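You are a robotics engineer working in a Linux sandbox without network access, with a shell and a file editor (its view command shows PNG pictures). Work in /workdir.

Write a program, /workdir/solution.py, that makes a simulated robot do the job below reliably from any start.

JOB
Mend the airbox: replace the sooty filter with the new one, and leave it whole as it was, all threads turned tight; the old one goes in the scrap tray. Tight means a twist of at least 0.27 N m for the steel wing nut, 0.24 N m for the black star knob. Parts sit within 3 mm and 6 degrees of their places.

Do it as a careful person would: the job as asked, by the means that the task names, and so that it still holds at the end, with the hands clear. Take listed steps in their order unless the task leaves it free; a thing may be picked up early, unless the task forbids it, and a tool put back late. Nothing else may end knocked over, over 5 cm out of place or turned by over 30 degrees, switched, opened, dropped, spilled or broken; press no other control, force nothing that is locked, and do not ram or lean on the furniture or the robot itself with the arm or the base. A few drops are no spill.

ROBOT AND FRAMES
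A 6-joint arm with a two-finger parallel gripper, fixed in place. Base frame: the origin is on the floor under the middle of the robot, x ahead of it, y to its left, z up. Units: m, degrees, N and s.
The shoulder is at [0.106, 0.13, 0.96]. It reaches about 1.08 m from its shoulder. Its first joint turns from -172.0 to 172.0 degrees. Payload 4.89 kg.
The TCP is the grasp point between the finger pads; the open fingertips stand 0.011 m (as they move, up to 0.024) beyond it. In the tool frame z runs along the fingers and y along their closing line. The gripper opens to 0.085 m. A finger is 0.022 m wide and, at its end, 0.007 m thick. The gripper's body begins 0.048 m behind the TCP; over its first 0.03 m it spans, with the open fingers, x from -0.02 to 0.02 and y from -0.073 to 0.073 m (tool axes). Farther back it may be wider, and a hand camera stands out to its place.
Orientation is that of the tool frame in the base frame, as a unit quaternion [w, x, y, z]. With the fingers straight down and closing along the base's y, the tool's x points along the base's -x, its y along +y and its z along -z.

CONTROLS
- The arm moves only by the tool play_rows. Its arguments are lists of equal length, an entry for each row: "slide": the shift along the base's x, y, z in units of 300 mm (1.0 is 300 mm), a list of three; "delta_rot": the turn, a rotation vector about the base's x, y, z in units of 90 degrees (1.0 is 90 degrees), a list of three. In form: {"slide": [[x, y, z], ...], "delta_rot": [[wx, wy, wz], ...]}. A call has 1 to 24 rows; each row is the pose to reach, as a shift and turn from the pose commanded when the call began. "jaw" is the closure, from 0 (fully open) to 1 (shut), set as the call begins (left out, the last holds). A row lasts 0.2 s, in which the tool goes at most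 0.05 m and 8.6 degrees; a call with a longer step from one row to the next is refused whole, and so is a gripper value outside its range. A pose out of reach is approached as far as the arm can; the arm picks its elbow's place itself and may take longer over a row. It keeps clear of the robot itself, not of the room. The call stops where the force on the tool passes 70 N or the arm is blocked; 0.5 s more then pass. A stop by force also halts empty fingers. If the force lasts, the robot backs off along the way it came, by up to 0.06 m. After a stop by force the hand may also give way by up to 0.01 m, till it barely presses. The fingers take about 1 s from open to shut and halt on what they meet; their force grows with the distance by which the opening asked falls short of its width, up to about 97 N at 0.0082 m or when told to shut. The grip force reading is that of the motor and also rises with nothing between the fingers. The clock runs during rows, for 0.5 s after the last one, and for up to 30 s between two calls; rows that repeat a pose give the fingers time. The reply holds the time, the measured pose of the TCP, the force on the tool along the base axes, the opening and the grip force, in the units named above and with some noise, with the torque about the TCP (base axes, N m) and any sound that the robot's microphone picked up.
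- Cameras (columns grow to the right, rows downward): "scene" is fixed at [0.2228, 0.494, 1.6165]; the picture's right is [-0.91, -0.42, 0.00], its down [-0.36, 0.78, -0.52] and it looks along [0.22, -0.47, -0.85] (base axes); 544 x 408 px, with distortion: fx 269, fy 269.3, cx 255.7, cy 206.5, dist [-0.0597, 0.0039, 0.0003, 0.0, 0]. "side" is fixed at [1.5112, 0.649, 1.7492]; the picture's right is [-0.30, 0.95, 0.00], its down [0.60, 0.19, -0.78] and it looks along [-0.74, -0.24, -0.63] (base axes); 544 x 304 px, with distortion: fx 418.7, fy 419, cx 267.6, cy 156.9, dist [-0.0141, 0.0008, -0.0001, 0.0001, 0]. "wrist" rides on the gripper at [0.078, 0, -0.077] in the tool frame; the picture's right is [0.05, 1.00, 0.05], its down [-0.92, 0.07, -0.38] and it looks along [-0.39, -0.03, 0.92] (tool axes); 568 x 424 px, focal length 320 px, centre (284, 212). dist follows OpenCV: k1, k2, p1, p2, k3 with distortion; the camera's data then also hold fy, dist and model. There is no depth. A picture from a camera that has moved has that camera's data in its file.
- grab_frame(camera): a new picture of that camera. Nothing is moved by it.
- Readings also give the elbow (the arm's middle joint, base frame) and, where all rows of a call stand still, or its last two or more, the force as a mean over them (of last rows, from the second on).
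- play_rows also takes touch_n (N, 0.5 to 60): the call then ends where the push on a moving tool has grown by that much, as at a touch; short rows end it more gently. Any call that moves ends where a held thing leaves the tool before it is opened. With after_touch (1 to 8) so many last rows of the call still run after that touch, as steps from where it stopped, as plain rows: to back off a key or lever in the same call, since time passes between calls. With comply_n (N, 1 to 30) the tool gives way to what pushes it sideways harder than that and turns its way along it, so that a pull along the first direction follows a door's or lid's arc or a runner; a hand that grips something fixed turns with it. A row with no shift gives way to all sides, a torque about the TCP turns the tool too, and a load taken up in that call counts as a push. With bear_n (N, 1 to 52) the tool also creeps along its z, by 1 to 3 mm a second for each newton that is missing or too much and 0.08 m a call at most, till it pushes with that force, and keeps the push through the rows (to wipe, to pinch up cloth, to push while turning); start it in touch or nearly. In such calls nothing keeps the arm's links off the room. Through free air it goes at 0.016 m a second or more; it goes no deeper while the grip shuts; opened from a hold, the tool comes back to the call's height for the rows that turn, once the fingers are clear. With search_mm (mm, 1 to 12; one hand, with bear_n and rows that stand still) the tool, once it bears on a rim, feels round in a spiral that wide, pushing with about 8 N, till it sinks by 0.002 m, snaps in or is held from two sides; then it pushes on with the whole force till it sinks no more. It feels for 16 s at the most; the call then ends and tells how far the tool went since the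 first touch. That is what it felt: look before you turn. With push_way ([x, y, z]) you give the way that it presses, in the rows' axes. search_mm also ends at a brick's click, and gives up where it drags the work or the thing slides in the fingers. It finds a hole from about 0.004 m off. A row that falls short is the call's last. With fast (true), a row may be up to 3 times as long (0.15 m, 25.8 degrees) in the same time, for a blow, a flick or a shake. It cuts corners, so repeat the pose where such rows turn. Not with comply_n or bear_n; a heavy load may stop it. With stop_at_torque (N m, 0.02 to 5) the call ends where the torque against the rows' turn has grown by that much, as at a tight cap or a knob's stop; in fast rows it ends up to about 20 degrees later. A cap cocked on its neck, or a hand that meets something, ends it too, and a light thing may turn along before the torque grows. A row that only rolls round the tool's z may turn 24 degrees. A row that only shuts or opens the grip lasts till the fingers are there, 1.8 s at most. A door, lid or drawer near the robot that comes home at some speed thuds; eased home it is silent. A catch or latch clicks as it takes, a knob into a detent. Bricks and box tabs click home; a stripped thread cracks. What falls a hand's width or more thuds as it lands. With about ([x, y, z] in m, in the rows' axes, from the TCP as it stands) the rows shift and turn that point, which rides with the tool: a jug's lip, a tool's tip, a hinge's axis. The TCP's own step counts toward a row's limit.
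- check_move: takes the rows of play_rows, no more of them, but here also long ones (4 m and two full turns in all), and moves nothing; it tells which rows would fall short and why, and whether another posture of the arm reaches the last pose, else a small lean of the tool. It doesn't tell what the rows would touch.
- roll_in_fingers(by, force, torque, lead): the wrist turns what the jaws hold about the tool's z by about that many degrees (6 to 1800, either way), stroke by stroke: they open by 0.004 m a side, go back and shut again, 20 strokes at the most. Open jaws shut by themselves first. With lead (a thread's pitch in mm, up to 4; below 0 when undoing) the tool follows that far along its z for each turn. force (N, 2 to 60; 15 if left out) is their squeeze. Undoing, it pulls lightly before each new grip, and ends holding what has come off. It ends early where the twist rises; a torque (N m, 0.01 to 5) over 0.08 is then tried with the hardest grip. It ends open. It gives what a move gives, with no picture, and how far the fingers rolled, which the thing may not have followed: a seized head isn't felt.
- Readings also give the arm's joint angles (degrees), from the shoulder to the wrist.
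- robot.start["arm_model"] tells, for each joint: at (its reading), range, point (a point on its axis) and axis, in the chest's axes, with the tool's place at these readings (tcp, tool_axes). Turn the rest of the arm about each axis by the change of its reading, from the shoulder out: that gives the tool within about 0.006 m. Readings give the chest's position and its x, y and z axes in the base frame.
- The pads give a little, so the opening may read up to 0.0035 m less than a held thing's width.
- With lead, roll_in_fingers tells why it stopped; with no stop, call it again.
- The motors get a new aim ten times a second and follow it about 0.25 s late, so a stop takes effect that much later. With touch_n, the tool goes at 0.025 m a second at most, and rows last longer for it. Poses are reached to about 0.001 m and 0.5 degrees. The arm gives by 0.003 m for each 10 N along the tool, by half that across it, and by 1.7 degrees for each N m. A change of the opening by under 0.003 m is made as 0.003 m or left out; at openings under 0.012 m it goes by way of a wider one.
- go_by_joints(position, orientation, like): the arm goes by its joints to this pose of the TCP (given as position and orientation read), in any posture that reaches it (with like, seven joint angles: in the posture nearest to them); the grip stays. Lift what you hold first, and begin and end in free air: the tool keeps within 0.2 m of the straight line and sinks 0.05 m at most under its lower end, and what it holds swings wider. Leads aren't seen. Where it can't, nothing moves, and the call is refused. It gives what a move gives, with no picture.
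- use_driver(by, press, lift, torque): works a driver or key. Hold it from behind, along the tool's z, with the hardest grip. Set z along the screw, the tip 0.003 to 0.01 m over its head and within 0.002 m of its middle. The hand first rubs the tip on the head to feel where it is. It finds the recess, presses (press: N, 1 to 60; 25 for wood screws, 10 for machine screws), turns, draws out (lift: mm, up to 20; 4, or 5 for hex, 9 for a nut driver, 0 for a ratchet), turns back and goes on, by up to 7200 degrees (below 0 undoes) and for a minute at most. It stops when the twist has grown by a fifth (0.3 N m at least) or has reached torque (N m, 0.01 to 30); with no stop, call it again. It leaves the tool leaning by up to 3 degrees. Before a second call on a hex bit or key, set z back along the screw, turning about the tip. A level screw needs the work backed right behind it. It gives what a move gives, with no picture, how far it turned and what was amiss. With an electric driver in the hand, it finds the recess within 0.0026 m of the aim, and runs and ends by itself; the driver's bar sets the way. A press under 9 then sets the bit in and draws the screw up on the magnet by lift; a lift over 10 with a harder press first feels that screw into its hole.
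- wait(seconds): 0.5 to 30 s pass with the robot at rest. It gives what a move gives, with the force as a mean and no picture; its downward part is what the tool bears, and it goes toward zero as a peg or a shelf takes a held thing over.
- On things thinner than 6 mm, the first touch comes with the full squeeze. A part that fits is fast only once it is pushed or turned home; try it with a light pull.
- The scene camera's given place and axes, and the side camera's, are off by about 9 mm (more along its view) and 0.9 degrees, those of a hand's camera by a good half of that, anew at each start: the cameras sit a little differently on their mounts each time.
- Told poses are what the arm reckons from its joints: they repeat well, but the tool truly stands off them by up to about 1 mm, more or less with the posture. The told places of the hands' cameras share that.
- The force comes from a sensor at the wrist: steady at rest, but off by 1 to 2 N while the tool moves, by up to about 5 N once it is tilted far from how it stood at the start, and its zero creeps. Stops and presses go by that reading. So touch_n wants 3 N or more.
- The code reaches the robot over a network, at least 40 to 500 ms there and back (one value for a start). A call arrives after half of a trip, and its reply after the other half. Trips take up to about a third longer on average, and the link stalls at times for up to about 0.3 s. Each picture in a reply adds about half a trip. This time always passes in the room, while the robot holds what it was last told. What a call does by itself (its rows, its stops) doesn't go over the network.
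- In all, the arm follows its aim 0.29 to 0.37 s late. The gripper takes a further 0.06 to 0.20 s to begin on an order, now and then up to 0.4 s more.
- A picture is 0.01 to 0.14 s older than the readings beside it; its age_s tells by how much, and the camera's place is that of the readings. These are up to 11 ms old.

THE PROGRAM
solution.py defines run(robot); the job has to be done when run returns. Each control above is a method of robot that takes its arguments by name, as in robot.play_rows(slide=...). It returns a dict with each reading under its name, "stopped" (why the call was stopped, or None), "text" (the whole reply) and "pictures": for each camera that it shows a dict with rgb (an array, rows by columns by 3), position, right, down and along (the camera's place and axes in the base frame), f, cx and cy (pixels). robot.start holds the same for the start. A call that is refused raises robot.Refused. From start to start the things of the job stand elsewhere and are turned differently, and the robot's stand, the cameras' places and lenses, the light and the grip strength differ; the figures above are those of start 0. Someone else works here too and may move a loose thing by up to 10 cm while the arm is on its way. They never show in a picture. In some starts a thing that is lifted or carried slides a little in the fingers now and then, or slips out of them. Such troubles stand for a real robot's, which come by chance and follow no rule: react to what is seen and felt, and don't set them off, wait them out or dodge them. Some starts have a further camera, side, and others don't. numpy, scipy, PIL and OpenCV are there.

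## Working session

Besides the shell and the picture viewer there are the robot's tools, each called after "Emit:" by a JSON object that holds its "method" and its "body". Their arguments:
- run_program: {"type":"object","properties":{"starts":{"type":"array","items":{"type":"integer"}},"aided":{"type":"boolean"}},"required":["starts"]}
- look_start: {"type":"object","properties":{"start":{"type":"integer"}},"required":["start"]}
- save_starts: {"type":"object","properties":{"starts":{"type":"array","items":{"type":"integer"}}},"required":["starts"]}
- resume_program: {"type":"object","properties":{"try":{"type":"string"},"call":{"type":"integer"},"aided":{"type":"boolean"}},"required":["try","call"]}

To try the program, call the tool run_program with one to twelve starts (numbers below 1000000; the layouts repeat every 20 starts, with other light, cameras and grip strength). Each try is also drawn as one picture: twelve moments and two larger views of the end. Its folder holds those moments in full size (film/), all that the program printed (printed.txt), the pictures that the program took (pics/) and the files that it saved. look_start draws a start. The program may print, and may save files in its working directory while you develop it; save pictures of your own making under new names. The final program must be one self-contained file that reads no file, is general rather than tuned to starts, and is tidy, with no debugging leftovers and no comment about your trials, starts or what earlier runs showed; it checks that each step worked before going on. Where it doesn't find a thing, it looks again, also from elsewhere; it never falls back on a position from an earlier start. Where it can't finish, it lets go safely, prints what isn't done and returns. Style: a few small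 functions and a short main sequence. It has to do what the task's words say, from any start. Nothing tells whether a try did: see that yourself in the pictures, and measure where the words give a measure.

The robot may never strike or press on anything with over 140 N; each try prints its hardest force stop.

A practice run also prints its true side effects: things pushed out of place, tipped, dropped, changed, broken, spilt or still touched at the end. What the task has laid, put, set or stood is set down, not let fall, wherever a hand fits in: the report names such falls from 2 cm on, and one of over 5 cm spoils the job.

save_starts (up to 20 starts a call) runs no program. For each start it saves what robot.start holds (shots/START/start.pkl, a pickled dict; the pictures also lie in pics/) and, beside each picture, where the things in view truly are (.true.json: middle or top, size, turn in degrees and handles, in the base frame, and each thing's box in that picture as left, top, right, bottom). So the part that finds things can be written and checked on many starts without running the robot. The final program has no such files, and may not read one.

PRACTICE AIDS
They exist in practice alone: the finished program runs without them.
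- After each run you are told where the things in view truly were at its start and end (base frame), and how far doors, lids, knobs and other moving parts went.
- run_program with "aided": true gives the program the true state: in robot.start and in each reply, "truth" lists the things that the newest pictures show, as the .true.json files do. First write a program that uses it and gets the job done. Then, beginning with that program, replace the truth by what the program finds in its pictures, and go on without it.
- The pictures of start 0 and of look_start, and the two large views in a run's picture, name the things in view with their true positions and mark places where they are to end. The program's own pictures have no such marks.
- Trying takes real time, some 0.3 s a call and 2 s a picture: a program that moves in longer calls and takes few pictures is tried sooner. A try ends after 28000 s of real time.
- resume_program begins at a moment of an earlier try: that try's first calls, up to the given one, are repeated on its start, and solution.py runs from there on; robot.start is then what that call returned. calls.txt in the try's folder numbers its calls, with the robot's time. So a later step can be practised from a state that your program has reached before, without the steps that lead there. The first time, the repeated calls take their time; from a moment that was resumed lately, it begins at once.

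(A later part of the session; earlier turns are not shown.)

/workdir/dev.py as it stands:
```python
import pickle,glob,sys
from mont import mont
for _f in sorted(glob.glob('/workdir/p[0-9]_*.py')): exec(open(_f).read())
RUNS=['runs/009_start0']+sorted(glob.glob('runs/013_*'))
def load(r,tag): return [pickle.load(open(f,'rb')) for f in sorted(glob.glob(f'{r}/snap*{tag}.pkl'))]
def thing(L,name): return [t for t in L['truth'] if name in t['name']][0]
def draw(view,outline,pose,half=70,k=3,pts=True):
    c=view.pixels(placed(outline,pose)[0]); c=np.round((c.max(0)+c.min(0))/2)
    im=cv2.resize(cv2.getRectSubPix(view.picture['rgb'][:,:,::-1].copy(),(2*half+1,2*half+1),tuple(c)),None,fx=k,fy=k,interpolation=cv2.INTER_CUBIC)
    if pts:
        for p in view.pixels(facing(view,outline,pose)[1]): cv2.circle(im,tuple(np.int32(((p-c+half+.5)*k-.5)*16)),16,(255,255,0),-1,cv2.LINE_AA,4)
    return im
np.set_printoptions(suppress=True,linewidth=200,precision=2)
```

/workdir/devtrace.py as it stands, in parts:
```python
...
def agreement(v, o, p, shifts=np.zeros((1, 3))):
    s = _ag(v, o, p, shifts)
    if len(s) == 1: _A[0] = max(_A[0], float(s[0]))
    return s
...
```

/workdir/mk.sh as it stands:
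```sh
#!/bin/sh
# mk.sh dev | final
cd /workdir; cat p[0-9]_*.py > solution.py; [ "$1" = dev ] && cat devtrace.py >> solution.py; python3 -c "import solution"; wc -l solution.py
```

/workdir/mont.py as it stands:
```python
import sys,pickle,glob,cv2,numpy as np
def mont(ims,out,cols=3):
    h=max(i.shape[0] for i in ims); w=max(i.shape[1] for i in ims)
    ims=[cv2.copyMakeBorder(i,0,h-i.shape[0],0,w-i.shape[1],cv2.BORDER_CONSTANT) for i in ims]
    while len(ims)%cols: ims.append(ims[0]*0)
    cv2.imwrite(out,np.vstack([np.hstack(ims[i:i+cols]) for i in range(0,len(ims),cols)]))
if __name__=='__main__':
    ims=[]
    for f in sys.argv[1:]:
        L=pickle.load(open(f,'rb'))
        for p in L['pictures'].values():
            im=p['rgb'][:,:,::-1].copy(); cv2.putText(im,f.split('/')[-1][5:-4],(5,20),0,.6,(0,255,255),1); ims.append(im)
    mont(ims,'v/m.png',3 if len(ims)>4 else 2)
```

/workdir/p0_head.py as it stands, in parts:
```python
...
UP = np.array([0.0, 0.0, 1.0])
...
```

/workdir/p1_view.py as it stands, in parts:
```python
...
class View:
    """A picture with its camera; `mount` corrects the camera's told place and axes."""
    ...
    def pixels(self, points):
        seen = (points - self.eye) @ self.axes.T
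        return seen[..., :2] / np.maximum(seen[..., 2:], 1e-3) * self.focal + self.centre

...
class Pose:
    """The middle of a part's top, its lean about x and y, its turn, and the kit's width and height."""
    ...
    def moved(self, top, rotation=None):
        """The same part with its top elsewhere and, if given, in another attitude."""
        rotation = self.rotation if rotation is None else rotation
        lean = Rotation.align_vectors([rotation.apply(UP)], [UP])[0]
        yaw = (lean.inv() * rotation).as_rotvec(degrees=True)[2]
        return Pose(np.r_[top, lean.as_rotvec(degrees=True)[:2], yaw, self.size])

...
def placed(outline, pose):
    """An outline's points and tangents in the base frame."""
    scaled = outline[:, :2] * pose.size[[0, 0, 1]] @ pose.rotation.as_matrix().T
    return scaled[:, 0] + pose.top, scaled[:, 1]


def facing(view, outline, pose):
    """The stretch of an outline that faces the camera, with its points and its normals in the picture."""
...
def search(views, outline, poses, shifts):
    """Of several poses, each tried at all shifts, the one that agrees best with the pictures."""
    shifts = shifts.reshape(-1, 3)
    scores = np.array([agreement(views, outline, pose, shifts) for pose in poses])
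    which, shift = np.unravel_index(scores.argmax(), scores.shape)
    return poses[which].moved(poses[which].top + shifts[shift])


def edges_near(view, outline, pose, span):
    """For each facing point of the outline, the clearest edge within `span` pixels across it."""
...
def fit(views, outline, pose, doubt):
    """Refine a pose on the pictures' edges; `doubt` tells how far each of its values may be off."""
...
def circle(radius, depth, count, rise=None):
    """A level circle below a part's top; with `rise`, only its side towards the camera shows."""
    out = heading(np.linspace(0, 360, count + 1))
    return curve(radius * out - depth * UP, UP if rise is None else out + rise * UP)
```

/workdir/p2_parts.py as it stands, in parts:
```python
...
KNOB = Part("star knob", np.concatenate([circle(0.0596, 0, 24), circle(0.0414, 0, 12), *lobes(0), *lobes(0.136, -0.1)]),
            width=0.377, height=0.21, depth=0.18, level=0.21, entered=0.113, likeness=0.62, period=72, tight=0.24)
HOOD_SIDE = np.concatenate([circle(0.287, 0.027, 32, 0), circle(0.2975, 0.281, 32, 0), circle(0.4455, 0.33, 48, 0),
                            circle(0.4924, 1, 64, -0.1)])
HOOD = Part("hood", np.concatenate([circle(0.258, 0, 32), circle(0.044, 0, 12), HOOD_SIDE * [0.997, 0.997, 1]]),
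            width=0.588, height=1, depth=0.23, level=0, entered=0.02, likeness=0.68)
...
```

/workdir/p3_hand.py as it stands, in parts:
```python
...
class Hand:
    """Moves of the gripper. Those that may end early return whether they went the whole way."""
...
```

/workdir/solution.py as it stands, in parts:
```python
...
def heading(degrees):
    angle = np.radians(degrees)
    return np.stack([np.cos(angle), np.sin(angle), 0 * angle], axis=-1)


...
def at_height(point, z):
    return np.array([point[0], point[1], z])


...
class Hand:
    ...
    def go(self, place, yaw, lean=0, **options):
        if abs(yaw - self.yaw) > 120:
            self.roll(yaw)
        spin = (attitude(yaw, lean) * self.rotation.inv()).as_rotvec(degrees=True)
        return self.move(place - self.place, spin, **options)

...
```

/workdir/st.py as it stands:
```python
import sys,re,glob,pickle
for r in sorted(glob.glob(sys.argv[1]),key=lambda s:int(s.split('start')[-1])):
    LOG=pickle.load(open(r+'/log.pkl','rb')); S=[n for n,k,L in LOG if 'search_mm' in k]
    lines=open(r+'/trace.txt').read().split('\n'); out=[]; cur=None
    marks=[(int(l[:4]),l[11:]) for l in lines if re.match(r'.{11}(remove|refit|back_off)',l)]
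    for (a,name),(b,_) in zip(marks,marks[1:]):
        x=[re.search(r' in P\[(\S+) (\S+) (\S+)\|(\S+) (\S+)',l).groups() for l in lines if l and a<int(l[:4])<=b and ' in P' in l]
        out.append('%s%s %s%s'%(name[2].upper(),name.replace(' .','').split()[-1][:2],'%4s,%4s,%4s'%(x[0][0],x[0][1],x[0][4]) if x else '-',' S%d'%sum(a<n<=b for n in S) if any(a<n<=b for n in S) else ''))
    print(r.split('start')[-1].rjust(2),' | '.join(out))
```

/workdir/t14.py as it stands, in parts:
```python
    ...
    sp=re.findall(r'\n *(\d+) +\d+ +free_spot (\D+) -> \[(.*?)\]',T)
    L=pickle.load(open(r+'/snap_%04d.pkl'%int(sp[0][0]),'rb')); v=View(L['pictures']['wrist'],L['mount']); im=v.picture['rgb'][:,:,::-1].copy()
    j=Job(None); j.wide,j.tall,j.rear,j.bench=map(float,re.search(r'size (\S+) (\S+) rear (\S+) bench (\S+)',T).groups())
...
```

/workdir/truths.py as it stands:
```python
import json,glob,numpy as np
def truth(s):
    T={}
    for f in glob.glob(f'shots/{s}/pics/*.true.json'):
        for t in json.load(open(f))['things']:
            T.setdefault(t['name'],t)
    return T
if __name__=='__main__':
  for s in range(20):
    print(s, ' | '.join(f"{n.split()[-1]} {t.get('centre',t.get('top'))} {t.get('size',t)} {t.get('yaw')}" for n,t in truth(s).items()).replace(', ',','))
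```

```bash
cd /workdir; for s in 25 28 35; do echo == $s; T=runs/019_start$s/trace.txt; grep 'survey ->' $T | cut -c1-110;  grep -v on_stud $T | sed -n '/remove star/,$p' | grep -v best_way | cut -c1-130 | head -36; done
```

```text
== 25
  29    46 survey -> None a=0.93 size 0.0837 0.0968 rear 165 bench 0.7070 mount [0.0041, 0.0033, 0.0079, 0.002
  29    46 remove star knob .
  32    51  free_spot star knob -> [0.3108, 0.3152, 0.707]
  36    57  unscrew star knob
  89   156  see_held  -> P[313.9 486.1 937.2|-0.3 0.3 y-94] a=0.66 in P[1.0 -0.5 -7.4|0.3 -0.4 y107] F56
  89   156  set_down star knob [0.3108, 0.3152, 0.707]
  92   160   see_held  -> P[311.3 315.3 773.3|-0.0 -0.3 y-87] a=0.69 in P[0.7 -0.4 -6.6|0.1 0.2 y108] F56
  96   168  set_down -> True a=0.69
  98   169  on_bench star knob . . 0.025 -> P[311.7 315.3 732.4|0.0 0.0 y-87] a=0.72
  98   169 remove hood .
 102   176  free_spot hood -> [0.2028, 0.2912, 0.7123]
 109   189  grasp hood 165.5 0 -> None
 111   192  see_held  -> P[313.8 485.3 1014.2|-0.2 -0.4 y0] a=0.80 in P[0.4 -0.3 -0.3|0.0 0.3 y-166] F26
 111   192  set_down hood [0.2028, 0.2912, 0.7123]
 112   192   REACH
 112   194  set_down !! Trouble('the arm cannot get where it has to') 0.00
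 112   194 remove !! Trouble('the arm cannot get where it has to') 0.00
 112   194 back_off 
 114   198  free_spot !! Trouble('there is no room on the bench for the hood') 0.00
== 28
  27    49 survey -> None a=0.95 size 0.0701 0.0857 rear 158 bench 0.6703 mount [-0.0032, 0.0017, -0.0014, 0.0
  27    49 remove star knob .
  30    54  free_spot star knob -> [0.4976, 0.3418, 0.6703]
  34    60  unscrew star knob
  87   160  see_held  -> P[514.4 501.5 876.0|2.2 2.6 y-105] a=0.71 in P[3.5 0.5 -11.3|-0.1 -3.5 y109] F41
  87   160  set_down star knob [0.4976, 0.3418, 0.6703]
  90   164   see_held  -> P[497.8 341.1 733.0|0.2 -0.3 y-94] a=0.75 in P[3.5 0.4 -11.3|-0.3 -3.4 y108] F41
  92   168  set_down -> False a=0.75
  95   174  free_spot star knob -> [0.4956, 0.2638, 0.6703]
  95   174  set_down star knob [0.4956, 0.2638, 0.6703]
  98   180   see_held  -> P[495.8 264.1 733.4|0.3 -0.2 y-94] a=0.74 in P[3.5 0.5 -11.3|-0.5 -3.5 y108] F41
 100   184  set_down -> False a=0.74
 103   190  free_spot star knob -> [0.4936, 0.2638, 0.6703]
 103   190  set_down star knob [0.4936, 0.2638, 0.6703]
 106   196   see_held  -> P[493.6 263.5 734.1|0.0 -0.2 y-94] a=0.74 in P[3.2 0.3 -10.7|-0.1 -3.3 y108] F40
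 108   200  set_down -> False a=0.74
 111   206  free_spot star knob -> [0.4956, 0.2618, 0.6703]
 111   206  set_down star knob [0.4956, 0.2618, 0.6703]
 114   212   see_held  -> P[494.7 261.3 731.5|0.1 0.1 y-94] a=0.75 in P[3.5 0.6 -11.2|-0.2 -3.3 y108] F40
 115   216  set_down -> False a=0.75
 115   216 remove !! Trouble('the star knob does not get to its spot') 0.75
 115   216 back_off 
 118   222  free_spot star knob -> [0.4956, 0.2638, 0.6703]
 118   222  set_down star knob [0.4956, 0.2638, 0.6703]
 121   228   see_held  -> P[496.2 263.9 733.2|0.4 -0.5 y-94] a=0.73 in P[3.3 -0.0 -11.0|-0.3 -3.2 y108] F42
 123   232  set_down -> False a=0.73
 126   238  free_spot star knob -> [0.4956, 0.2618, 0.6703]
 126   238  set_down star knob [0.4956, 0.2618, 0.6703]
 129   244   see_held  -> P[494.8 261.2 733.0|0.3 -0.2 y-94] a=0.73 in P[3.2 0.1 -11.2|-0.3 -3.2 y108] F41
 131   248  set_down -> False a=0.73
 134   254  free_spot star knob -> [0.4956, 0.2638, 0.6703]
 134   254  set_down star knob [0.4956, 0.2638, 0.6703]
 137   260   see_held  -> P[495.0 263.3 733.7|0.5 0.2 y-94] a=0.74 in P[3.4 0.6 -11.2|-0.5 -3.4 y108] F41
 139   264  set_down -> False a=0.74
 142   270  free_spot star knob -> [0.4956, 0.2638, 0.6703]
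 142   270  set_down star knob [0.4956, 0.2638, 0.6703]
 145   276   see_held  -> P[494.5 263.7 733.4|0.4 0.2 y-94] a=0.74 in P[3.7 0.5 -11.3|-0.4 -3.5 y108] F41
== 35
  27    47 survey -> None a=0.90 size 0.0820 0.0864 rear 156 bench 0.8531 mount [-0.0016, 0.0039, -0.0069, -0.
  27    47 remove star knob .
  30    52  free_spot star knob -> [0.2899, 0.3884, 0.8531]
  34    58  unscrew star knob
 108   203  see_held  -> P[324.3 571.6 1069.0|-0.3 -3.7 y-90] a=0.72 in P[-3.1 0.3 -2.7|-0.9 3.7 y107] F68
 108   203  set_down star knob [0.2899, 0.3884, 0.8531]
 111   207   see_held  -> P[289.1 388.5 916.4|-0.1 -0.1 y-96] a=0.73 in P[-2.7 0.3 -2.5|0.1 3.6 y108] F68
 115   217  set_down -> True a=0.73
 117   219  on_bench star knob . . 0.025 -> P[284.5 390.7 851.5|0.0 0.0 y-96] a=0.83
 117   219 remove hood .
 121   226  free_spot hood -> [0.2019, 0.4584, 0.8369]
 128   238  grasp hood 156.1 0 -> None
 130   240  see_held  -> P[322.0 572.7 1123.1|-0.7 -1.8 y-0] a=0.86 in P[0.3 -0.0 -9.1|0.1 1.8 y-156] F18
 130   240  set_down hood [0.2019, 0.4584, 0.8369]
 134   247   see_held  -> P[202.1 458.9 968.6|0.3 -0.1 y-75] a=0.83 in P[0.2 0.1 -8.4|-0.1 1.5 y-156] F19
 138   254  set_down -> True a=0.83
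 140   256  on_bench hood . . 0.025 -> None a=0.57
 144   261  free_spot hood -> [0.3899, 0.4484, 0.8369]
 144   261  pick_up hood
 148   266   on_bench hood . . 0.02 -> None a=0.43
 148   266   find hood
 152   270    on_bench hood . .. 0.04 -> P[202.2 459.6 934.9|0.0 0.0 y-75] a=0.85
 156   276   on_bench hood . . 0.02 -> None a=0.57
 156   276   find hood
 160   280    on_bench hood . .. 0.04 -> P[201.7 459.5 934.9|0.0 0.0 y-75] a=0.85
 164   286   on_bench hood . . 0.02 -> None a=0.52
 164   286   find hood
 168   290    on_bench hood . .. 0.04 -> P[201.9 459.6 935.2|0.0 0.0 y-75] a=0.85
 172   296   on_bench hood . . 0.02 -> None a=0.56
 172   296   find hood
 176   300    on_bench hood . .. 0.04 -> P[202.1 459.7 934.9|0.0 0.0 y-75] a=0.85
 180   306   on_bench hood . . 0.02 -> None a=0.57
 180   306   find hood
 184   310    on_bench hood . .. 0.04 -> P[202.0 459.5 935.2|0.0 0.0 y-75] a=0.86
 188   316   on_bench hood . . 0.02 -> None a=0.55
 188   316   find hood
 192   320    on_bench hood . .. 0.04 -> P[202.2 459.7 934.7|0.0 0.0 y-75] a=0.86
```

```bash
cd /workdir && python3 - <<'E'
import pickle
for n,k,L in pickle.load(open('runs/019_start25/log.pkl','rb')):
    if n in (112,): print(L['text'][:1100])
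E
cat > t15.py <<'E'
from dev import *
import re
from truths import truth
ims=[]
def survey_data(r):
    T=open(r+'/trace.txt').read(); n=int(re.search(r'\n *(\d+) +\d+ +measure_hood',T).group(1))
    fs=[f for f in sorted(glob.glob(r+'/snap_*.pkl'))]; Ls=[pickle.load(open(f,'rb')) for f in fs if int(f[-8:-4])<=n+6]
    mount=Ls[-1]['mount']; Ls=[L for L,f in zip(Ls,fs) if int(f[-8:-4])<=n and 'wrist' in L['pictures']]
    top=np.array(eval(re.findall(r'adjust_camera .*-> (\[.*?\])',T)[-1]))
    return [View(L['pictures']['wrist'],mount) for L in Ls],top,np.array(re.search(r'size (\S+) (\S+)',T).groups(),float),np.array(re.search(r'measure_hood  -> \(P\[(\S+) (\S+) (\S+)\|',T).groups(),float)/1000
if __name__=='__main__':
  for r in sorted(glob.glob('runs/01[569]*')):
    V,top,size,ht=survey_data(r); s=int(r.split('start')[1]); t=truth(s%20)['yellow airbox hood']['size']
    p=Pose(np.r_[ht,0,0,0,size]); a=agreement(V[1:],HOOD_SIDE,p)[0]; e=(size-[t[0],t[2]])*1000
    if a<.8 or abs(e).max()>1.5: print(s,size*1000,e,'%.2f'%a,len(V))
    if s in (28,35): ims+=[draw(V[i],HOOD_SIDE,p,half=110,k=2) for i in (1,2,5)]
  mont(ims,'v/m.png',3)
E
python3 t15.py
```

```text
time_s: 194.0
position: [0.2264, 0.331, 1.0151]
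orientation: [0.001, 0.992, -0.126, 0.001]
force: [-0.7, -0.4, 0.3]
moment: [0.07, -0.08, 0.01]
opening: 0.0488
finger_force: 26.3
joint angles: [42.3, -18.0, 0.0, 123.8, 105.8, 90.2, -123.2]
elbow: [-0.0419, -0.083, 1.3638]
out of reach, approached as far as the arm can: row 5 (row 5: the arm would meet the robot's body; short by 0.009 m and 0.0 degrees)
joints allow a turn about the tool's z of: [290.0, -50.0]
chest position: [0.0, -0.0, 0.96]
chest axes: [[1.0, 0.0, 0.0], [0.0, 1.0, 0.0], [0.0, 0.0, 1.0]]
1 [75.8 83.2] [-0.2  2.2] 0.86 7
10 [78.7 81.4] [-0.3  2.4] 0.83 7
11 [79.  94.4] [0.  2.4] 0.84 7
12 [82.4 84.2] [-0.6  2.2] 0.89 7
15 [ 81.3 100.7] [0.3 1.7] 0.86 7
4 [85.8 91.2] [-0.2  2.2] 0.88 7
5 [83.5 96.9] [0.5 2.9] 0.84 7
6 [81.4 80.7] [-0.6  3.7] 0.88 7
7 [77.  85.9] [0.  1.9] 0.86 7
20 [82. 85.] [0. 3.] 0.84 7
26 [81.8 79. ] [-0.2  2. ] 0.87 8
27 [77.2 86.8] [0.2 2.8] 0.88 7
31 [79.7 94.2] [0.7 2.2] 0.86 7
32 [83.2 83.7] [0.2 1.7] 0.83 7
33 [72. 78.] [0. 4.] 0.88 7
36 [89.  83.4] [-1.   3.4] 0.89 7
37 [83.2 85.8] [0.2 1.8] 0.84 7
38 [90.1 97.9] [0.1 4.9] 0.83 7
39 [ 83.4 103.7] [0.4 3.7] 0.84 7
23 [79.2 84.3] [0.2 2.3] 0.88 7
24 [86.3 90.6] [0.3 1.6] 0.88 7
25 [83.7 96.8] [0.7 2.8] 0.76 7
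28 [70.1 85.7] [-0.9 12.7] 0.85 7
29 [80.1 97.4] [0.1 2.4] 0.82 7
30 [79.2 80.5] [0.2 1.5] 0.84 7
35 [82.  86.4] [  1.  -12.6] 0.68 7
42 [77.5 73.5] [0.5 1.5] 0.84 7
58 [90.1 98.3] [0.1 5.3] 0.84 7
59 [ 82.7 103. ] [-0.3  3. ] 0.78 7
```

View /workdir/v/m.png

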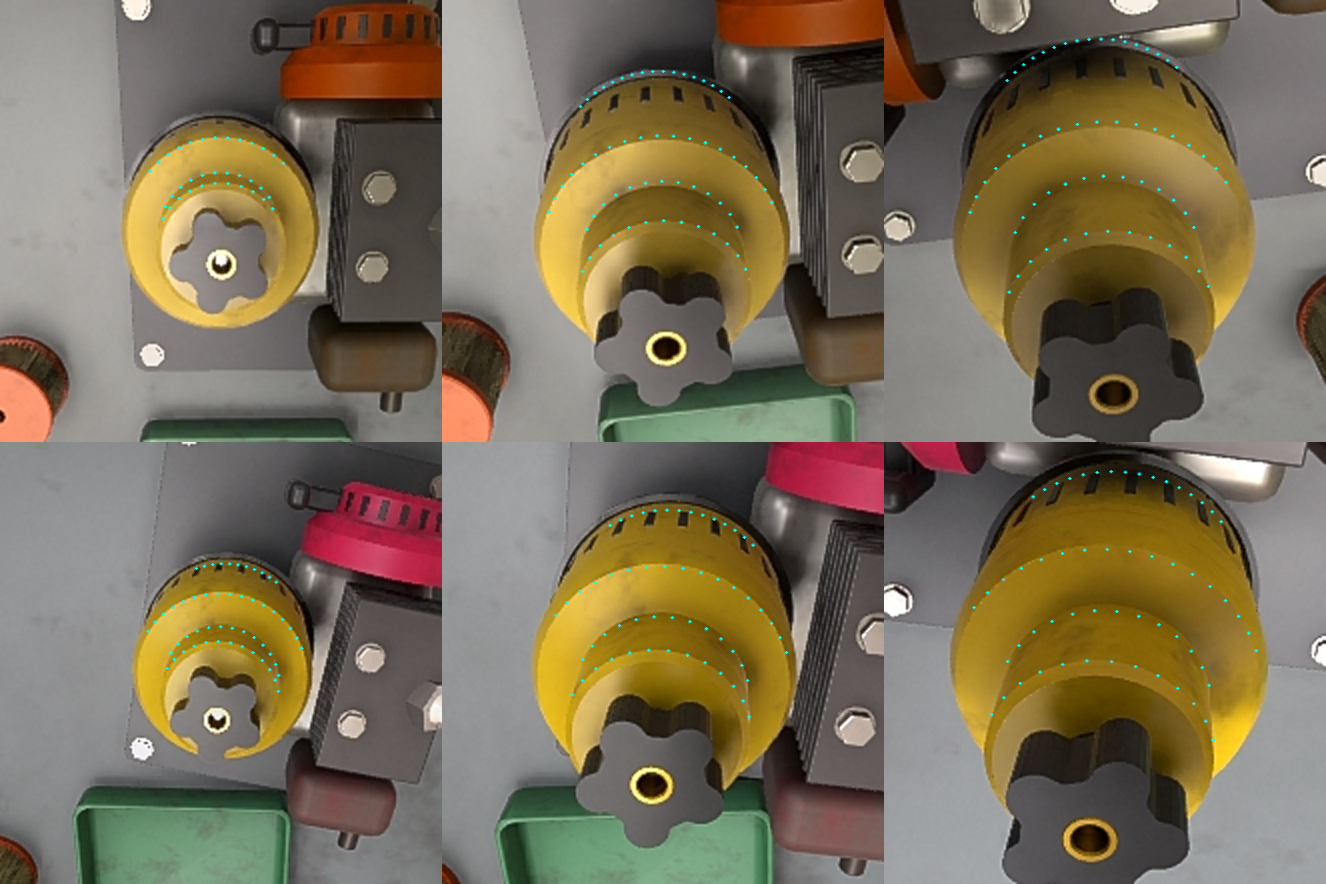

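```bash
cd /workdir && cat > t16.py <<'E'
from t15 import *
rows=[]
for s in range(20):
    T=truth(s); h=T['yellow airbox hood']; f,t=h['foot_top_z']; b=T['new filter']['foot_top_z'][0]; k=T['black star knob']['foot_top_z']
    rows.append([s,(t-f)*1000,h['size'][2]*1000,(t-b)/(t-f),(k[1]-b)/(t-f),(k[1]-t)/(t-f),(k[0]-t)*1000,(T['new filter']['foot_top_z'][1]-b)/(t-f)])
np.set_printoptions(precision=3); rows=np.array(rows); print(rows.mean(0),rows.std(0)); print(rows[:,6])
rows=[]
for r in sorted(glob.glob('runs/01[569]*')):
    T=open(r+'/trace.txt').read(); s=int(r.split('start')[1]); tr=truth(s%20); f,t=tr['yellow airbox hood']['foot_top_z']; b=tr['new filter']['foot_top_z'][0]; k=tr['black star knob']['foot_top_z'][1]
    top=np.array(eval(re.findall(r'adjust_camera .*-> (\[.*?\])',T)[-1])); H=float(re.search(r'size (\S+) (\S+)',T).group(2)); ht=float(re.search(r'measure_hood  -> \(P\[(\S+) (\S+) (\S+)\|',T).group(3))/1000
    m=re.search(r'free_spot hood -> \[.*, (\S+)\]',T)
    if m and s!=35: rows.append([H/(t-f),(top[2]-k)*1000,(ht-t)*1000,(float(m.group(1))-b)*1000,(ht-float(m.group(1)))/H,(top[2]-float(m.group(1)))/H])
rows=np.array(rows); print(rows.mean(0),rows.std(0))
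E
python3 t16.py
```

```text
[ 9.5   84.75  84.8    1.724  1.941  0.217  0.7    0.604] [5.766 8.136 8.171 0.028 0.032 0.011 0.843 0.007]
[ 1.  1.  1.  0.  2.  1. -1.  1.  2.  2.  0.  0.  0.  1.  0.  0.  1.  0.  2.  0.]
[ 1.027  0.253  1.047 -1.156  1.702  1.904] [0.013 0.431 0.555 0.825 0.035 0.039]
```

```bash
cd /workdir && python3 - <<'E'
from truths import *
rows=[]
for s in range(20):
    T=truth(s); h=T['yellow airbox hood']; f,t=h['foot_top_z']; b,bt=T['new filter']['foot_top_z']
    rows.append([s,h['size'][0]*1000,(t-f)*1000,(f-b)*1000,(bt-b)*1000,b*1000])
rows=np.array(rows); np.set_printoptions(suppress=True,precision=2,linewidth=150); print(rows[np.argsort(rows[:,2])].T)
A=np.c_[rows[:,2],np.ones(20)]; c=np.linalg.lstsq(A,rows[:,3],rcond=None)[0]; print(c,(rows[:,3]-A@c).std())
E
```

```text
[[  2.   8.  13.   6.  16.  10.   3.  12.   1.   0.   7.  14.  17.   4.  11.  18.   5.   9.  15.  19.]
 [ 77.  71.  72.  82.  90.  79.  79.  83.  76.  82.  77.  71.  83.  86.  79.  90.  83.  80.  81.  83.]
 [ 72.  73.  74.  77.  79.  79.  82.  82.  82.  82.  84.  84.  84.  89.  92.  93.  94.  94.  98. 101.]
 [ 54.  54.  55.  55.  62.  55.  61.  60.  59.  61.  62.  62.  58.  68.  64.  64.  64.  65.  69.  72.]
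 [ 43.  44.  45.  46.  49.  48.  49.  49.  49.  49.  51.  50.  51.  54.  55.  57.  57.  57.  60.  61.]
 [617. 690. 719. 605. 719. 635. 680. 696. 725. 782. 690. 762. 648. 855. 779. 728. 714. 745. 833. 829.]]
[ 0.56 13.44] 1.984833904373605
```

```bash
cd /workdir && cat > t17.py <<'E'
from t15 import *
from multiprocessing import Pool
rows=[]
for s in range(20):
    T=truth(s); h=T['yellow airbox hood']; f,t=h['foot_top_z']; b,bt=T['new filter']['foot_top_z']; rows.append([h['size'][0],t-f,f-b])
rows=np.array(rows)*1000; c=np.linalg.lstsq(rows[:,:2],rows[:,2],rcond=None)[0]; print(c,(rows[:,2]-rows[:,:2]@c).std())
def one(r):
    V,top,size,ht=survey_data(r); s=int(r.split('start')[1]); tr=truth(s%20); h=tr['yellow airbox hood']; f,t=h['foot_top_z']; b=tr['new filter']['foot_top_z'][0]+.00025
    H=(top[2]-b)/1.94; out=[]
    for dH in (0,.0002,.002):
        p=fit(V[1:],HOOD_SIDE,Pose(np.r_[top-KNOB.height*H*UP,0,0,0,size[0]*1.02,H]),[0,0,.002,0,0,0,.004,dH])
        out+=[(p.top[2]-t)*1000,(p.size[0]-h['size'][0])*1000,(p.size[1]-t+f)*1000]
    return out
with Pool(2) as p: R=np.array(p.map(one,sorted(glob.glob('runs/01[569]*'))))
print(R.mean(0));print(R.std(0));print(R.min(0));print(R.max(0))
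E
python3 t17.py
```

```text
[0.17 0.56] 2.0267730374088924
[ 1.04  0.44 -0.1   1.06  0.1   2.17  1.06  0.1   2.21]
[0.54 0.53 1.33 0.54 0.38 1.13 0.54 0.38 1.1 ]
[-0.14 -0.73 -2.12 -0.02 -0.9   0.23 -0.02 -0.9   0.37]
[2.47 1.64 2.88 2.54 0.72 5.25 2.54 0.72 5.15]
```

```bash
cd /workdir && cat > t18.py <<'E'
from t15 import *
D=[]
for r in sorted(glob.glob('runs/01[569]*')):
    s=int(r.split('start')[1])
    if s in (28,35): continue
    V,top,size,ht=survey_data(r); tr=truth(s%20); h=tr['yellow airbox hood']; f,t=h['foot_top_z']
    p=Pose(np.r_[top[:2],t+.00025,0,0,0,h['size'][0],t-f])
    D+=[(v,p,k,None) for v,k in zip(V[-6:],'ABBBCC')]
    T=open(r+'/trace.txt').read(); LOG=pickle.load(open(r+'/log.pkl','rb')); sub=T[T.index('remove hood'):]
    g,n,m=[int(re.search(r'\n *(\d+) +\d+ +'+w,sub).group(1)) for w in ('grasp hood','see_held','on_stud')]
    pg=np.array([L for k,_,L in LOG if k==g][0]['position'])
    for nn in (m,n):
        L=pickle.load(open(r+'/snap_%04d.pkl'%nn,'rb'))
        D.append((View(L['pictures']['wrist'],L['mount']),p.moved(p.top+(np.array(L['state']['position'])-pg)*(nn==n)),'SH'[nn==n],Hand(type('R',(),{'start':L['state']})).rotation))
circs=[(0.258,0,None),(0.044,0,None),(0.287,0.027,0),(0.2975,0.281,0),(0.4455,0.33,0),(0.4924,1,-0.1)]
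for rad,d,rise in circs:
    x=np.array([rad,d]); use=[e for e in D if rise is not None or e[2] in 'SH']
    for it in range(3):
        E=[(v,p,k,*edges_near(v,circle(*x,48,rise),p,3)) for v,p,k,_ in use if len(facing(v,circle(*x,48,rise),p)[0])]
        def res(y,sep=False):
            o=[(k,np.sum((v.pixels(placed(sh*[y[0]/x[0],y[0]/x[0],1]-[(y[1]-x[1])*UP,0*UP,0*UP],p)[0])-e)*nr,axis=1)) for v,p,k,sh,e,nr in E]
            return o if sep else np.concatenate([b for a,b in o])
        y=least_squares(res,x,loss='cauchy',f_scale=1,x_scale=.01).x; o=res(y,True); x=y
    print((rad,d),'->',np.round(x,4).tolist(),{k:round(float(np.median(np.concatenate([b for a,b in o if a==k]))),2) for k in 'ABCSH' if any(a==k for a,b in o)})
E
python3 t18.py
```

```text
(0.258, 0) -> [0.261, -0.0026] {'S': 0.01, 'H': -0.01}
(0.044, 0) -> [0.0432, 0.0005] {'S': 0.2, 'H': -0.19}
(0.287, 0.027) -> [0.285, 0.0239] {'A': 0.2, 'B': 0.0, 'C': 0.0, 'S': 0.0, 'H': 0.0}
(0.2975, 0.281) -> [0.2957, 0.2811] {'A': 0.2, 'B': -0.0, 'C': -0.0, 'S': -0.0, 'H': -0.0}
(0.4455, 0.33) -> [0.4455, 0.3285] {'A': 0.4, 'B': 0.0, 'C': -0.0, 'S': 0.0, 'H': -0.2}
(0.4924, 1) -> [0.5003, 0.9915] {'A': 0.39, 'B': 0.19, 'C': -0.01, 'S': -0.21, 'H': -0.03}
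```

```bash
cd /workdir && python3 - <<'E'
def sub(f,a,b):
    s=open(f).read(); assert s.count(a)==1,(f,a,s.count(a)); open(f,'w').write(s.replace(a,b))
sub('p2_parts.py','''circle(0.287, 0.027, 32, 0), circle(0.2975, 0.281, 32, 0), circle(0.4455, 0.33, 48, 0),
                            circle(0.4924, 1, 64, -0.1)])''','''circle(0.285, 0.024, 32, 0), circle(0.2957, 0.281, 32, 0), circle(0.4455, 0.329, 48, 0),
                            circle(0.5, 0.99, 64, -0.1)])''')
sub('p2_parts.py','circle(0.258, 0, 32), circle(0.044, 0, 12), HOOD_SIDE * [0.997, 0.997, 1]','circle(0.26, 0, 32), circle(0.043, 0, 12), HOOD_SIDE')
E
cat > t19.py <<'E'
from t15 import *
from multiprocessing import Pool
def one(r):
    V,top,size,ht=survey_data(r); s=int(r.split('start')[1]); tr=truth(s%20); h=tr['yellow airbox hood']; f,t=h['foot_top_z']; b=tr['new filter']['foot_top_z'][0]+.00025
    H=(top[2]-b)/1.94
    p=fit(V[1:],HOOD_SIDE,Pose(np.r_[top-KNOB.height*H*UP,0,0,0,size[0]*1.02,H]),[0,0,.002,0,0,0,.004,0])
    out=[(p.top[2]-t)*1000,(p.size[0]-h['size'][0])*1000,(p.size[1]-t+f)*1000]
    p=fit(V[1:],HOOD_SIDE,p,[0,0,.002,0,0,0,.004,.002])
    out+=[(p.top[2]-t)*1000,(p.size[0]-h['size'][0])*1000,(p.size[1]-t+f)*1000,agreement(V[1:],HOOD_SIDE,p)[0]]
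    if s==28: return out+[np.nan]*8
    T=open(r+'/trace.txt').read(); LOG=pickle.load(open(r+'/log.pkl','rb')); sub=T[T.index('remove hood'):]
    g,n,m=[int(re.search(r'\n *(\d+) +\d+ +'+w,sub).group(1)) for w in ('grasp hood','see_held','on_stud')]
    pg=np.array([L for k,_,L in LOG if k==g][0]['position'])
    for nn in (m,n):
        L=pickle.load(open(r+'/snap_%04d.pkl'%nn,'rb')); q=p.moved(p.top+(np.array(L['state']['position'])-pg)*(nn==n)); R=Hand(type('R',(),{'start':L['state']})).rotation
        F=fit([View(L['pictures']['wrist'],L['mount'])],HOOD.outline,q,[.002,.002,.002,3,3,0,0,0]); out+=[*R.inv().apply(F.top-q.top)*1000,R.inv().apply([*F.values[3:5],0])[1]]
    return out
with Pool(2) as p: R=np.array(p.map(one,sorted(glob.glob('runs/01[569]*'))))
for f in (np.nanmean,np.nanstd,np.nanmin,np.nanmax): print(f(R,0))
E
python3 t19.py
```

```text
[ 0.19  0.06 -0.1   0.16  0.12 -0.78  0.85 -0.26 -0.07  0.82 -0.17  0.15 -0.17 -0.11  0.14]
[0.52 0.49 1.33 0.52 0.38 0.79 0.03 0.28 0.16 0.66 0.13 0.36 0.4  0.62 0.2 ]
[-0.93 -1.16 -2.12 -0.94 -0.85 -2.71  0.77 -0.95 -0.43 -0.5  -0.48 -1.13 -1.06 -1.18 -0.48]
[1.44 1.   2.88 1.42 0.75 0.91 0.9  0.37 0.3  3.1  0.11 0.84 0.7  1.21 0.91]
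```

```bash
cd /workdir && sed -i 's/circle(0.5, 0.99, 64, -0.1)/circle(0.499, 0.99, 64, -0.1)/' p2_parts.py && cat > se.py <<'E'
import sys,re,glob,numpy as np
from truths import truth
np.set_printoptions(suppress=True,precision=2,linewidth=170); R=[]
for r in sorted(glob.glob(sys.argv[1])):
    T=open(r+'/trace.txt').read()
    if 'mended' not in open(r+'/printed.txt').read(): continue
    H=float(re.search(r'size (\S+) (\S+)',T).group(2))*1000; ht=np.array(re.search(r'measure_hood .*?-> \(?P\[(\S+) (\S+) (\S+)\|',T).groups(),float); row=[]
    if len(sys.argv)>2: f,t=truth(int(r.split('start')[1])%20)['yellow airbox hood']['foot_top_z']; H=(t-f)*1000; ht[2]=t*1000+.2
    for a,b,lv in (('star knob','star knob',.21),('hood','hood',0),('wing nut','wing nut',-.2),('sooty filter','new filter',-.4)):
        get=lambda n:[np.array(x,float) for x in re.findall(r'on_stud %s -> P\[(\S+) (\S+) (\S+)\|(\S+) (\S+)'%n,T)]
        A,B=get(a)[0],get(b); row+=[A[2]-ht[2]-lv*H,B[-1][2]-ht[2]-lv*H,B[-1][2]-A[2],(B[-2][2]-ht[2]-lv*H) if a[-1] in 'bt' else np.hypot(*B[-1][3:5])]
    R.append(row)
R=np.array(R); print('per part: first, last, last-first, before last stroke | lean')
for f in (np.mean,np.std,np.min,np.max): print(f(R,0))
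E
python3 se.py 'runs/01[569]*' truth
```

```text
per part: first, last, last-first, before last stroke | lean
[ 0.57 -0.21 -0.78  0.23  0.71  0.81  0.1   0.39  0.48 -0.19 -0.67  0.19  0.12 -0.32 -0.44  0.72]
[1.02 0.66 0.72 0.62 0.91 0.93 0.35 0.27 1.19 0.66 1.05 0.61 0.68 0.79 0.42 0.47]
[-1.21 -1.81 -2.2  -1.01 -1.2  -0.8  -0.6   0.1  -1.4  -1.9  -3.3  -1.1  -1.3  -1.7  -1.4   0.  ]
[2.37 1.07 0.5  1.27 3.7  3.6  1.2  1.5  3.7  1.4  0.7  1.8  2.2  2.1  0.3  1.7 ]
```

```bash
cd /workdir && python3 - <<'E'
from t15 import *
for r in sorted(glob.glob('runs/01[569]*')):
    T=open(r+'/trace.txt').read(); s=int(r.split('start')[1]); h=truth(s%20)['yellow airbox hood']
    m=re.search(r'on_stud hood -> P\[(\S+) (\S+) (\S+)\|(\S+) (\S+)',T)
    if not m: continue
    A=np.array(m.groups(),float); top=np.array(eval(re.findall(r'adjust_camera .*-> (\[.*?\])',T)[-1]))*1000
    if A[2]-h['foot_top_z'][1]*1000>2: print(s,A[:2]-top[:2],A[2]-h['foot_top_z'][1]*1000,A[3:],top[:2]-np.array(h['centre'][:2])*1000,re.search(r'size.*',T).group(0),h['size'])
E
grep -h 'hood' runs/019_start58/trace.txt | tail -12 | cut -c1-150; grep -A14 'refit hood' runs/019_start58/trace.txt | grep -E 'see_held|STOP' | cut -c1-150; python3 st.py 'runs/019*' | grep -o 'F[a-z]* [^|]*S[0-9]'
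```

```text
35 [ 0.2 -0.3] 2.2000000000000455 [-0.4 -1.7] [-0.1  0.4] size 0.0820 0.0864 rear 156 bench 0.8531 mount [-0.0016, 0.0039, -0.0069, -0.0109, 0.0016, -0.0077] [0.081, 0.081, 0.099]
47 [ 0.9 -0.1] 3.8999999999999773 [-0.   0.3] [ 0.4 -0.3] size 0.0776 0.0844 rear 143 bench 0.6926 mount [0.0043, 0.0059, -0.0114, 0.0011, -0.0058, 0.0012] [0.077, 0.077, 0.084]
58 [0.  0.3] 2.5 [ 0.1 -0.2] [0.5 0. ] size 0.0901 0.0983 rear 160 bench 0.7184 mount [0.0032, 0.0035, -0.0025, -0.0001, -0.0084, 0.0072] [0.09, 0.09, 0.093]
 100   164  on_stud hood -> P[434.5 416.3 887.5|0.1 -0.2 y0] a=0.79
 103   170  grasp hood 160.1 0 -> None
 105   173  set_down hood [0.3085, 0.232, 0.7267]
 105   173   best_way hood [0.3085, 0.232, 0.825] .. 0 -> (160,0)
 114   187  on_bench hood . . 0.025 -> P[309.2 231.7 822.5|0.0 0.0 y-0] a=0.88
 402   658 refit hood
 402   658  pick_up hood
 402   658   best_way hood [0.3092, 0.2317, 0.8225] .. -> (150,0)
 407   665   on_bench hood . . 0.02 -> P[309.2 231.8 822.9|0.0 0.0 y-0] a=0.89
 410   671   grasp hood 150 0 -> None
 412   674  slip_on hood
 428   703  on_stud hood -> P[433.8 416.1 887.2|-0.2 -0.4 y0] a=0.79
 412   674  see_held  -> P[308.0 232.3 1029.5|-0.1 -0.3 y-0] a=0.83 in P[1.2 -0.2 1.0|-0.2 0.6 y-150] F21
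 415   677   see_held  -> P[434.2 415.8 1011.7|-0.3 -0.9 y-0] a=0.79 in P[1.2 0.3 0.5|-0.1 0.6 y-150] F18
 419   688   see_held  -> P[434.8 416.6 900.9|-0.5 -1.1 y-0] a=0.83 in P[1.4 0.0 0.5|-0.0 0.8 y-150] F18
 420   688   STOP stopped in row 4: it sank and bears again, or is held from two sides; the commanded pose is now the measured o
 423   697   see_held  -> P[432.9 416.4 886.0|-0.1 -0.6 y1] a=0.72 in P[1.3 -0.0 1.0|-0.2 -0.2 y-150] F18
Fho  1.2,-0.2, 0.6 S1
```

```bash
cd /workdir && cat > x1.py <<'E'
def run(robot):
    h=Hand(robot); h.go(np.array([.45,.35,1.2]),130)
    out=[]
    for z in (0.75,0.9,1.02,1.14):
        row=[]
        for b in range(10,85,10):
            P=[at_height(r*heading(b),z) for r in np.arange(0.56,0.25,-0.02)]
            L=robot.check_move(slide=[((p-h.place)/.3).tolist() for p in P],delta_rot=[[0,0,0]]*len(P))
            import re
            m=re.search(r'rows? (\d+)',L['text']); row.append('%d'%(58-2*int(m.group(1))) if m else '--')
            if m and not out: out=[L['text'][:200],list(L)]
        print(z,' '.join(row))
    print(out)
E
cat p[0-3]_*.py x1.py > solution.py
```

```text
(no output)
```

Emit:
{"method": "run_program", "body": {"starts": [25,27,38], "aided": true}}

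```text
start 25: the program ran to its end; ended at 6 s after 34 calls; force stops 0; side effects: none; picture: runs/020_start25/film.png
truly, at the start (base frame, m): new filter middle [0.505, 0.447, 0.742], turned 157.0 degrees; yellow airbox hood middle [0.314, 0.486, 0.825], turned 49.0 degrees; black star knob middle [0.314, 0.486, 0.883], turned 43.0 degrees; scrap top [0.417, 0.631, 0.718], turned -138.0 degrees
truly, at the end (base frame, m): new filter middle [0.505, 0.447, 0.742], turned 157.0 degrees; yellow airbox hood middle [0.314, 0.486, 0.825], turned 49.0 degrees; black star knob middle [0.314, 0.486, 0.883], turned 43.0 degrees; scrap top [0.417, 0.631, 0.718], turned -138.0 degrees
0.75 32 32 32 30 30 30 28 26
0.9 -- -- -- -- 30 34 34 32
1.02 -- -- -- -- 38 40 38 38
1.14 -- -- -- -- 38 40 40 38
["would fall short: row 13, 14, 15, 16 (row 13: the arm would meet the robot's body; short by 0.019 m and 0.0 degrees; another posture of the arm reaches the last pose)", ['stopped', 'text', 'would fall short', 'truth', 'pictures']]

start 27: the program ran to its end; ended at 8 s after 34 calls; force stops 0; side effects: none; picture: runs/020_start27/film.png
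truly, at the start (base frame, m): new filter middle [0.591, 0.204, 0.716], turned 15.0 degrees; yellow airbox hood middle [0.478, 0.318, 0.794], turned 38.0 degrees; black star knob middle [0.478, 0.318, 0.846], turned -19.0 degrees; scrap top [0.639, 0.452, 0.694], turned 26.0 degrees; airbox leaflet middle [0.371, 0.523, 0.817], turned 43.0 degrees; scrap tray middle [0.639, 0.452, 0.705], turned 26.0 degrees
truly, at the end (base frame, m): new filter middle [0.591, 0.204, 0.716], turned 15.0 degrees; yellow airbox hood middle [0.478, 0.318, 0.794], turned 38.0 degrees; black star knob middle [0.478, 0.318, 0.846], turned -19.0 degrees; scrap top [0.639, 0.452, 0.694], turned 26.0 degrees
0.75 32 32 32 30 30 30 28 26
0.9 -- -- -- -- 28 34 34 32
1.02 -- -- -- -- 38 40 38 38
1.14 -- -- -- -- 38 40 40 38
["would fall short: row 13, 14, 15, 16 (row 13: the arm would meet the robot's body; short by 0.019 m and 0.0 degrees; another posture of the arm reaches the last pose)", ['stopped', 'text', 'would fall short', 'truth', 'pictures']]

start 38: the program ran to its end; ended at 17 s after 34 calls; force stops 0; side effects: none; picture: runs/020_start38/film.png
truly, at the start (base frame, m): new filter middle [0.577, 0.451, 0.756], turned -22.0 degrees; yellow airbox hood middle [0.433, 0.416, 0.839], turned 39.0 degrees; black star knob middle [0.433, 0.416, 0.896], turned 115.0 degrees; scrap top [0.581, 0.622, 0.732], turned 28.0 degrees; airbox leaflet middle [0.246, 0.666, 0.856], turned 36.0 degrees
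truly, at the end (base frame, m): new filter middle [0.577, 0.451, 0.756], turned -22.0 degrees; yellow airbox hood middle [0.433, 0.416, 0.839], turned 39.0 degrees; black star knob middle [0.433, 0.416, 0.896], turned 115.0 degrees; scrap top [0.581, 0.622, 0.732], turned 28.0 degrees
0.75 32 32 32 30 30 30 28 26
0.9 -- -- -- -- 28 34 34 32
1.02 -- -- -- -- 38 40 38 38
1.14 -- -- -- -- 38 40 40 38
["would fall short: row 13, 14, 15, 16 (row 13: the arm would meet the robot's body; short by 0.019 m and 0.0 degrees; another posture of the arm reaches the last pose)", ['stopped', 'text', 'would fall short', 'truth', 'pictures']]
```

```bash
cd /workdir && ./mk.sh dev; python3 - <<'E'
import cv2,glob
from mont import mont
fs=[f for s in (5,7,18,0,1,2,3) for f in glob.glob(f'shots/{s}/pics/*side.png')][:2]; print(fs)
mont([cv2.imread(f) for f in fs],'v/m.png',2)
E
```

```text
954 solution.py
['shots/5/pics/000_side.png', 'shots/7/pics/000_side.png']
```

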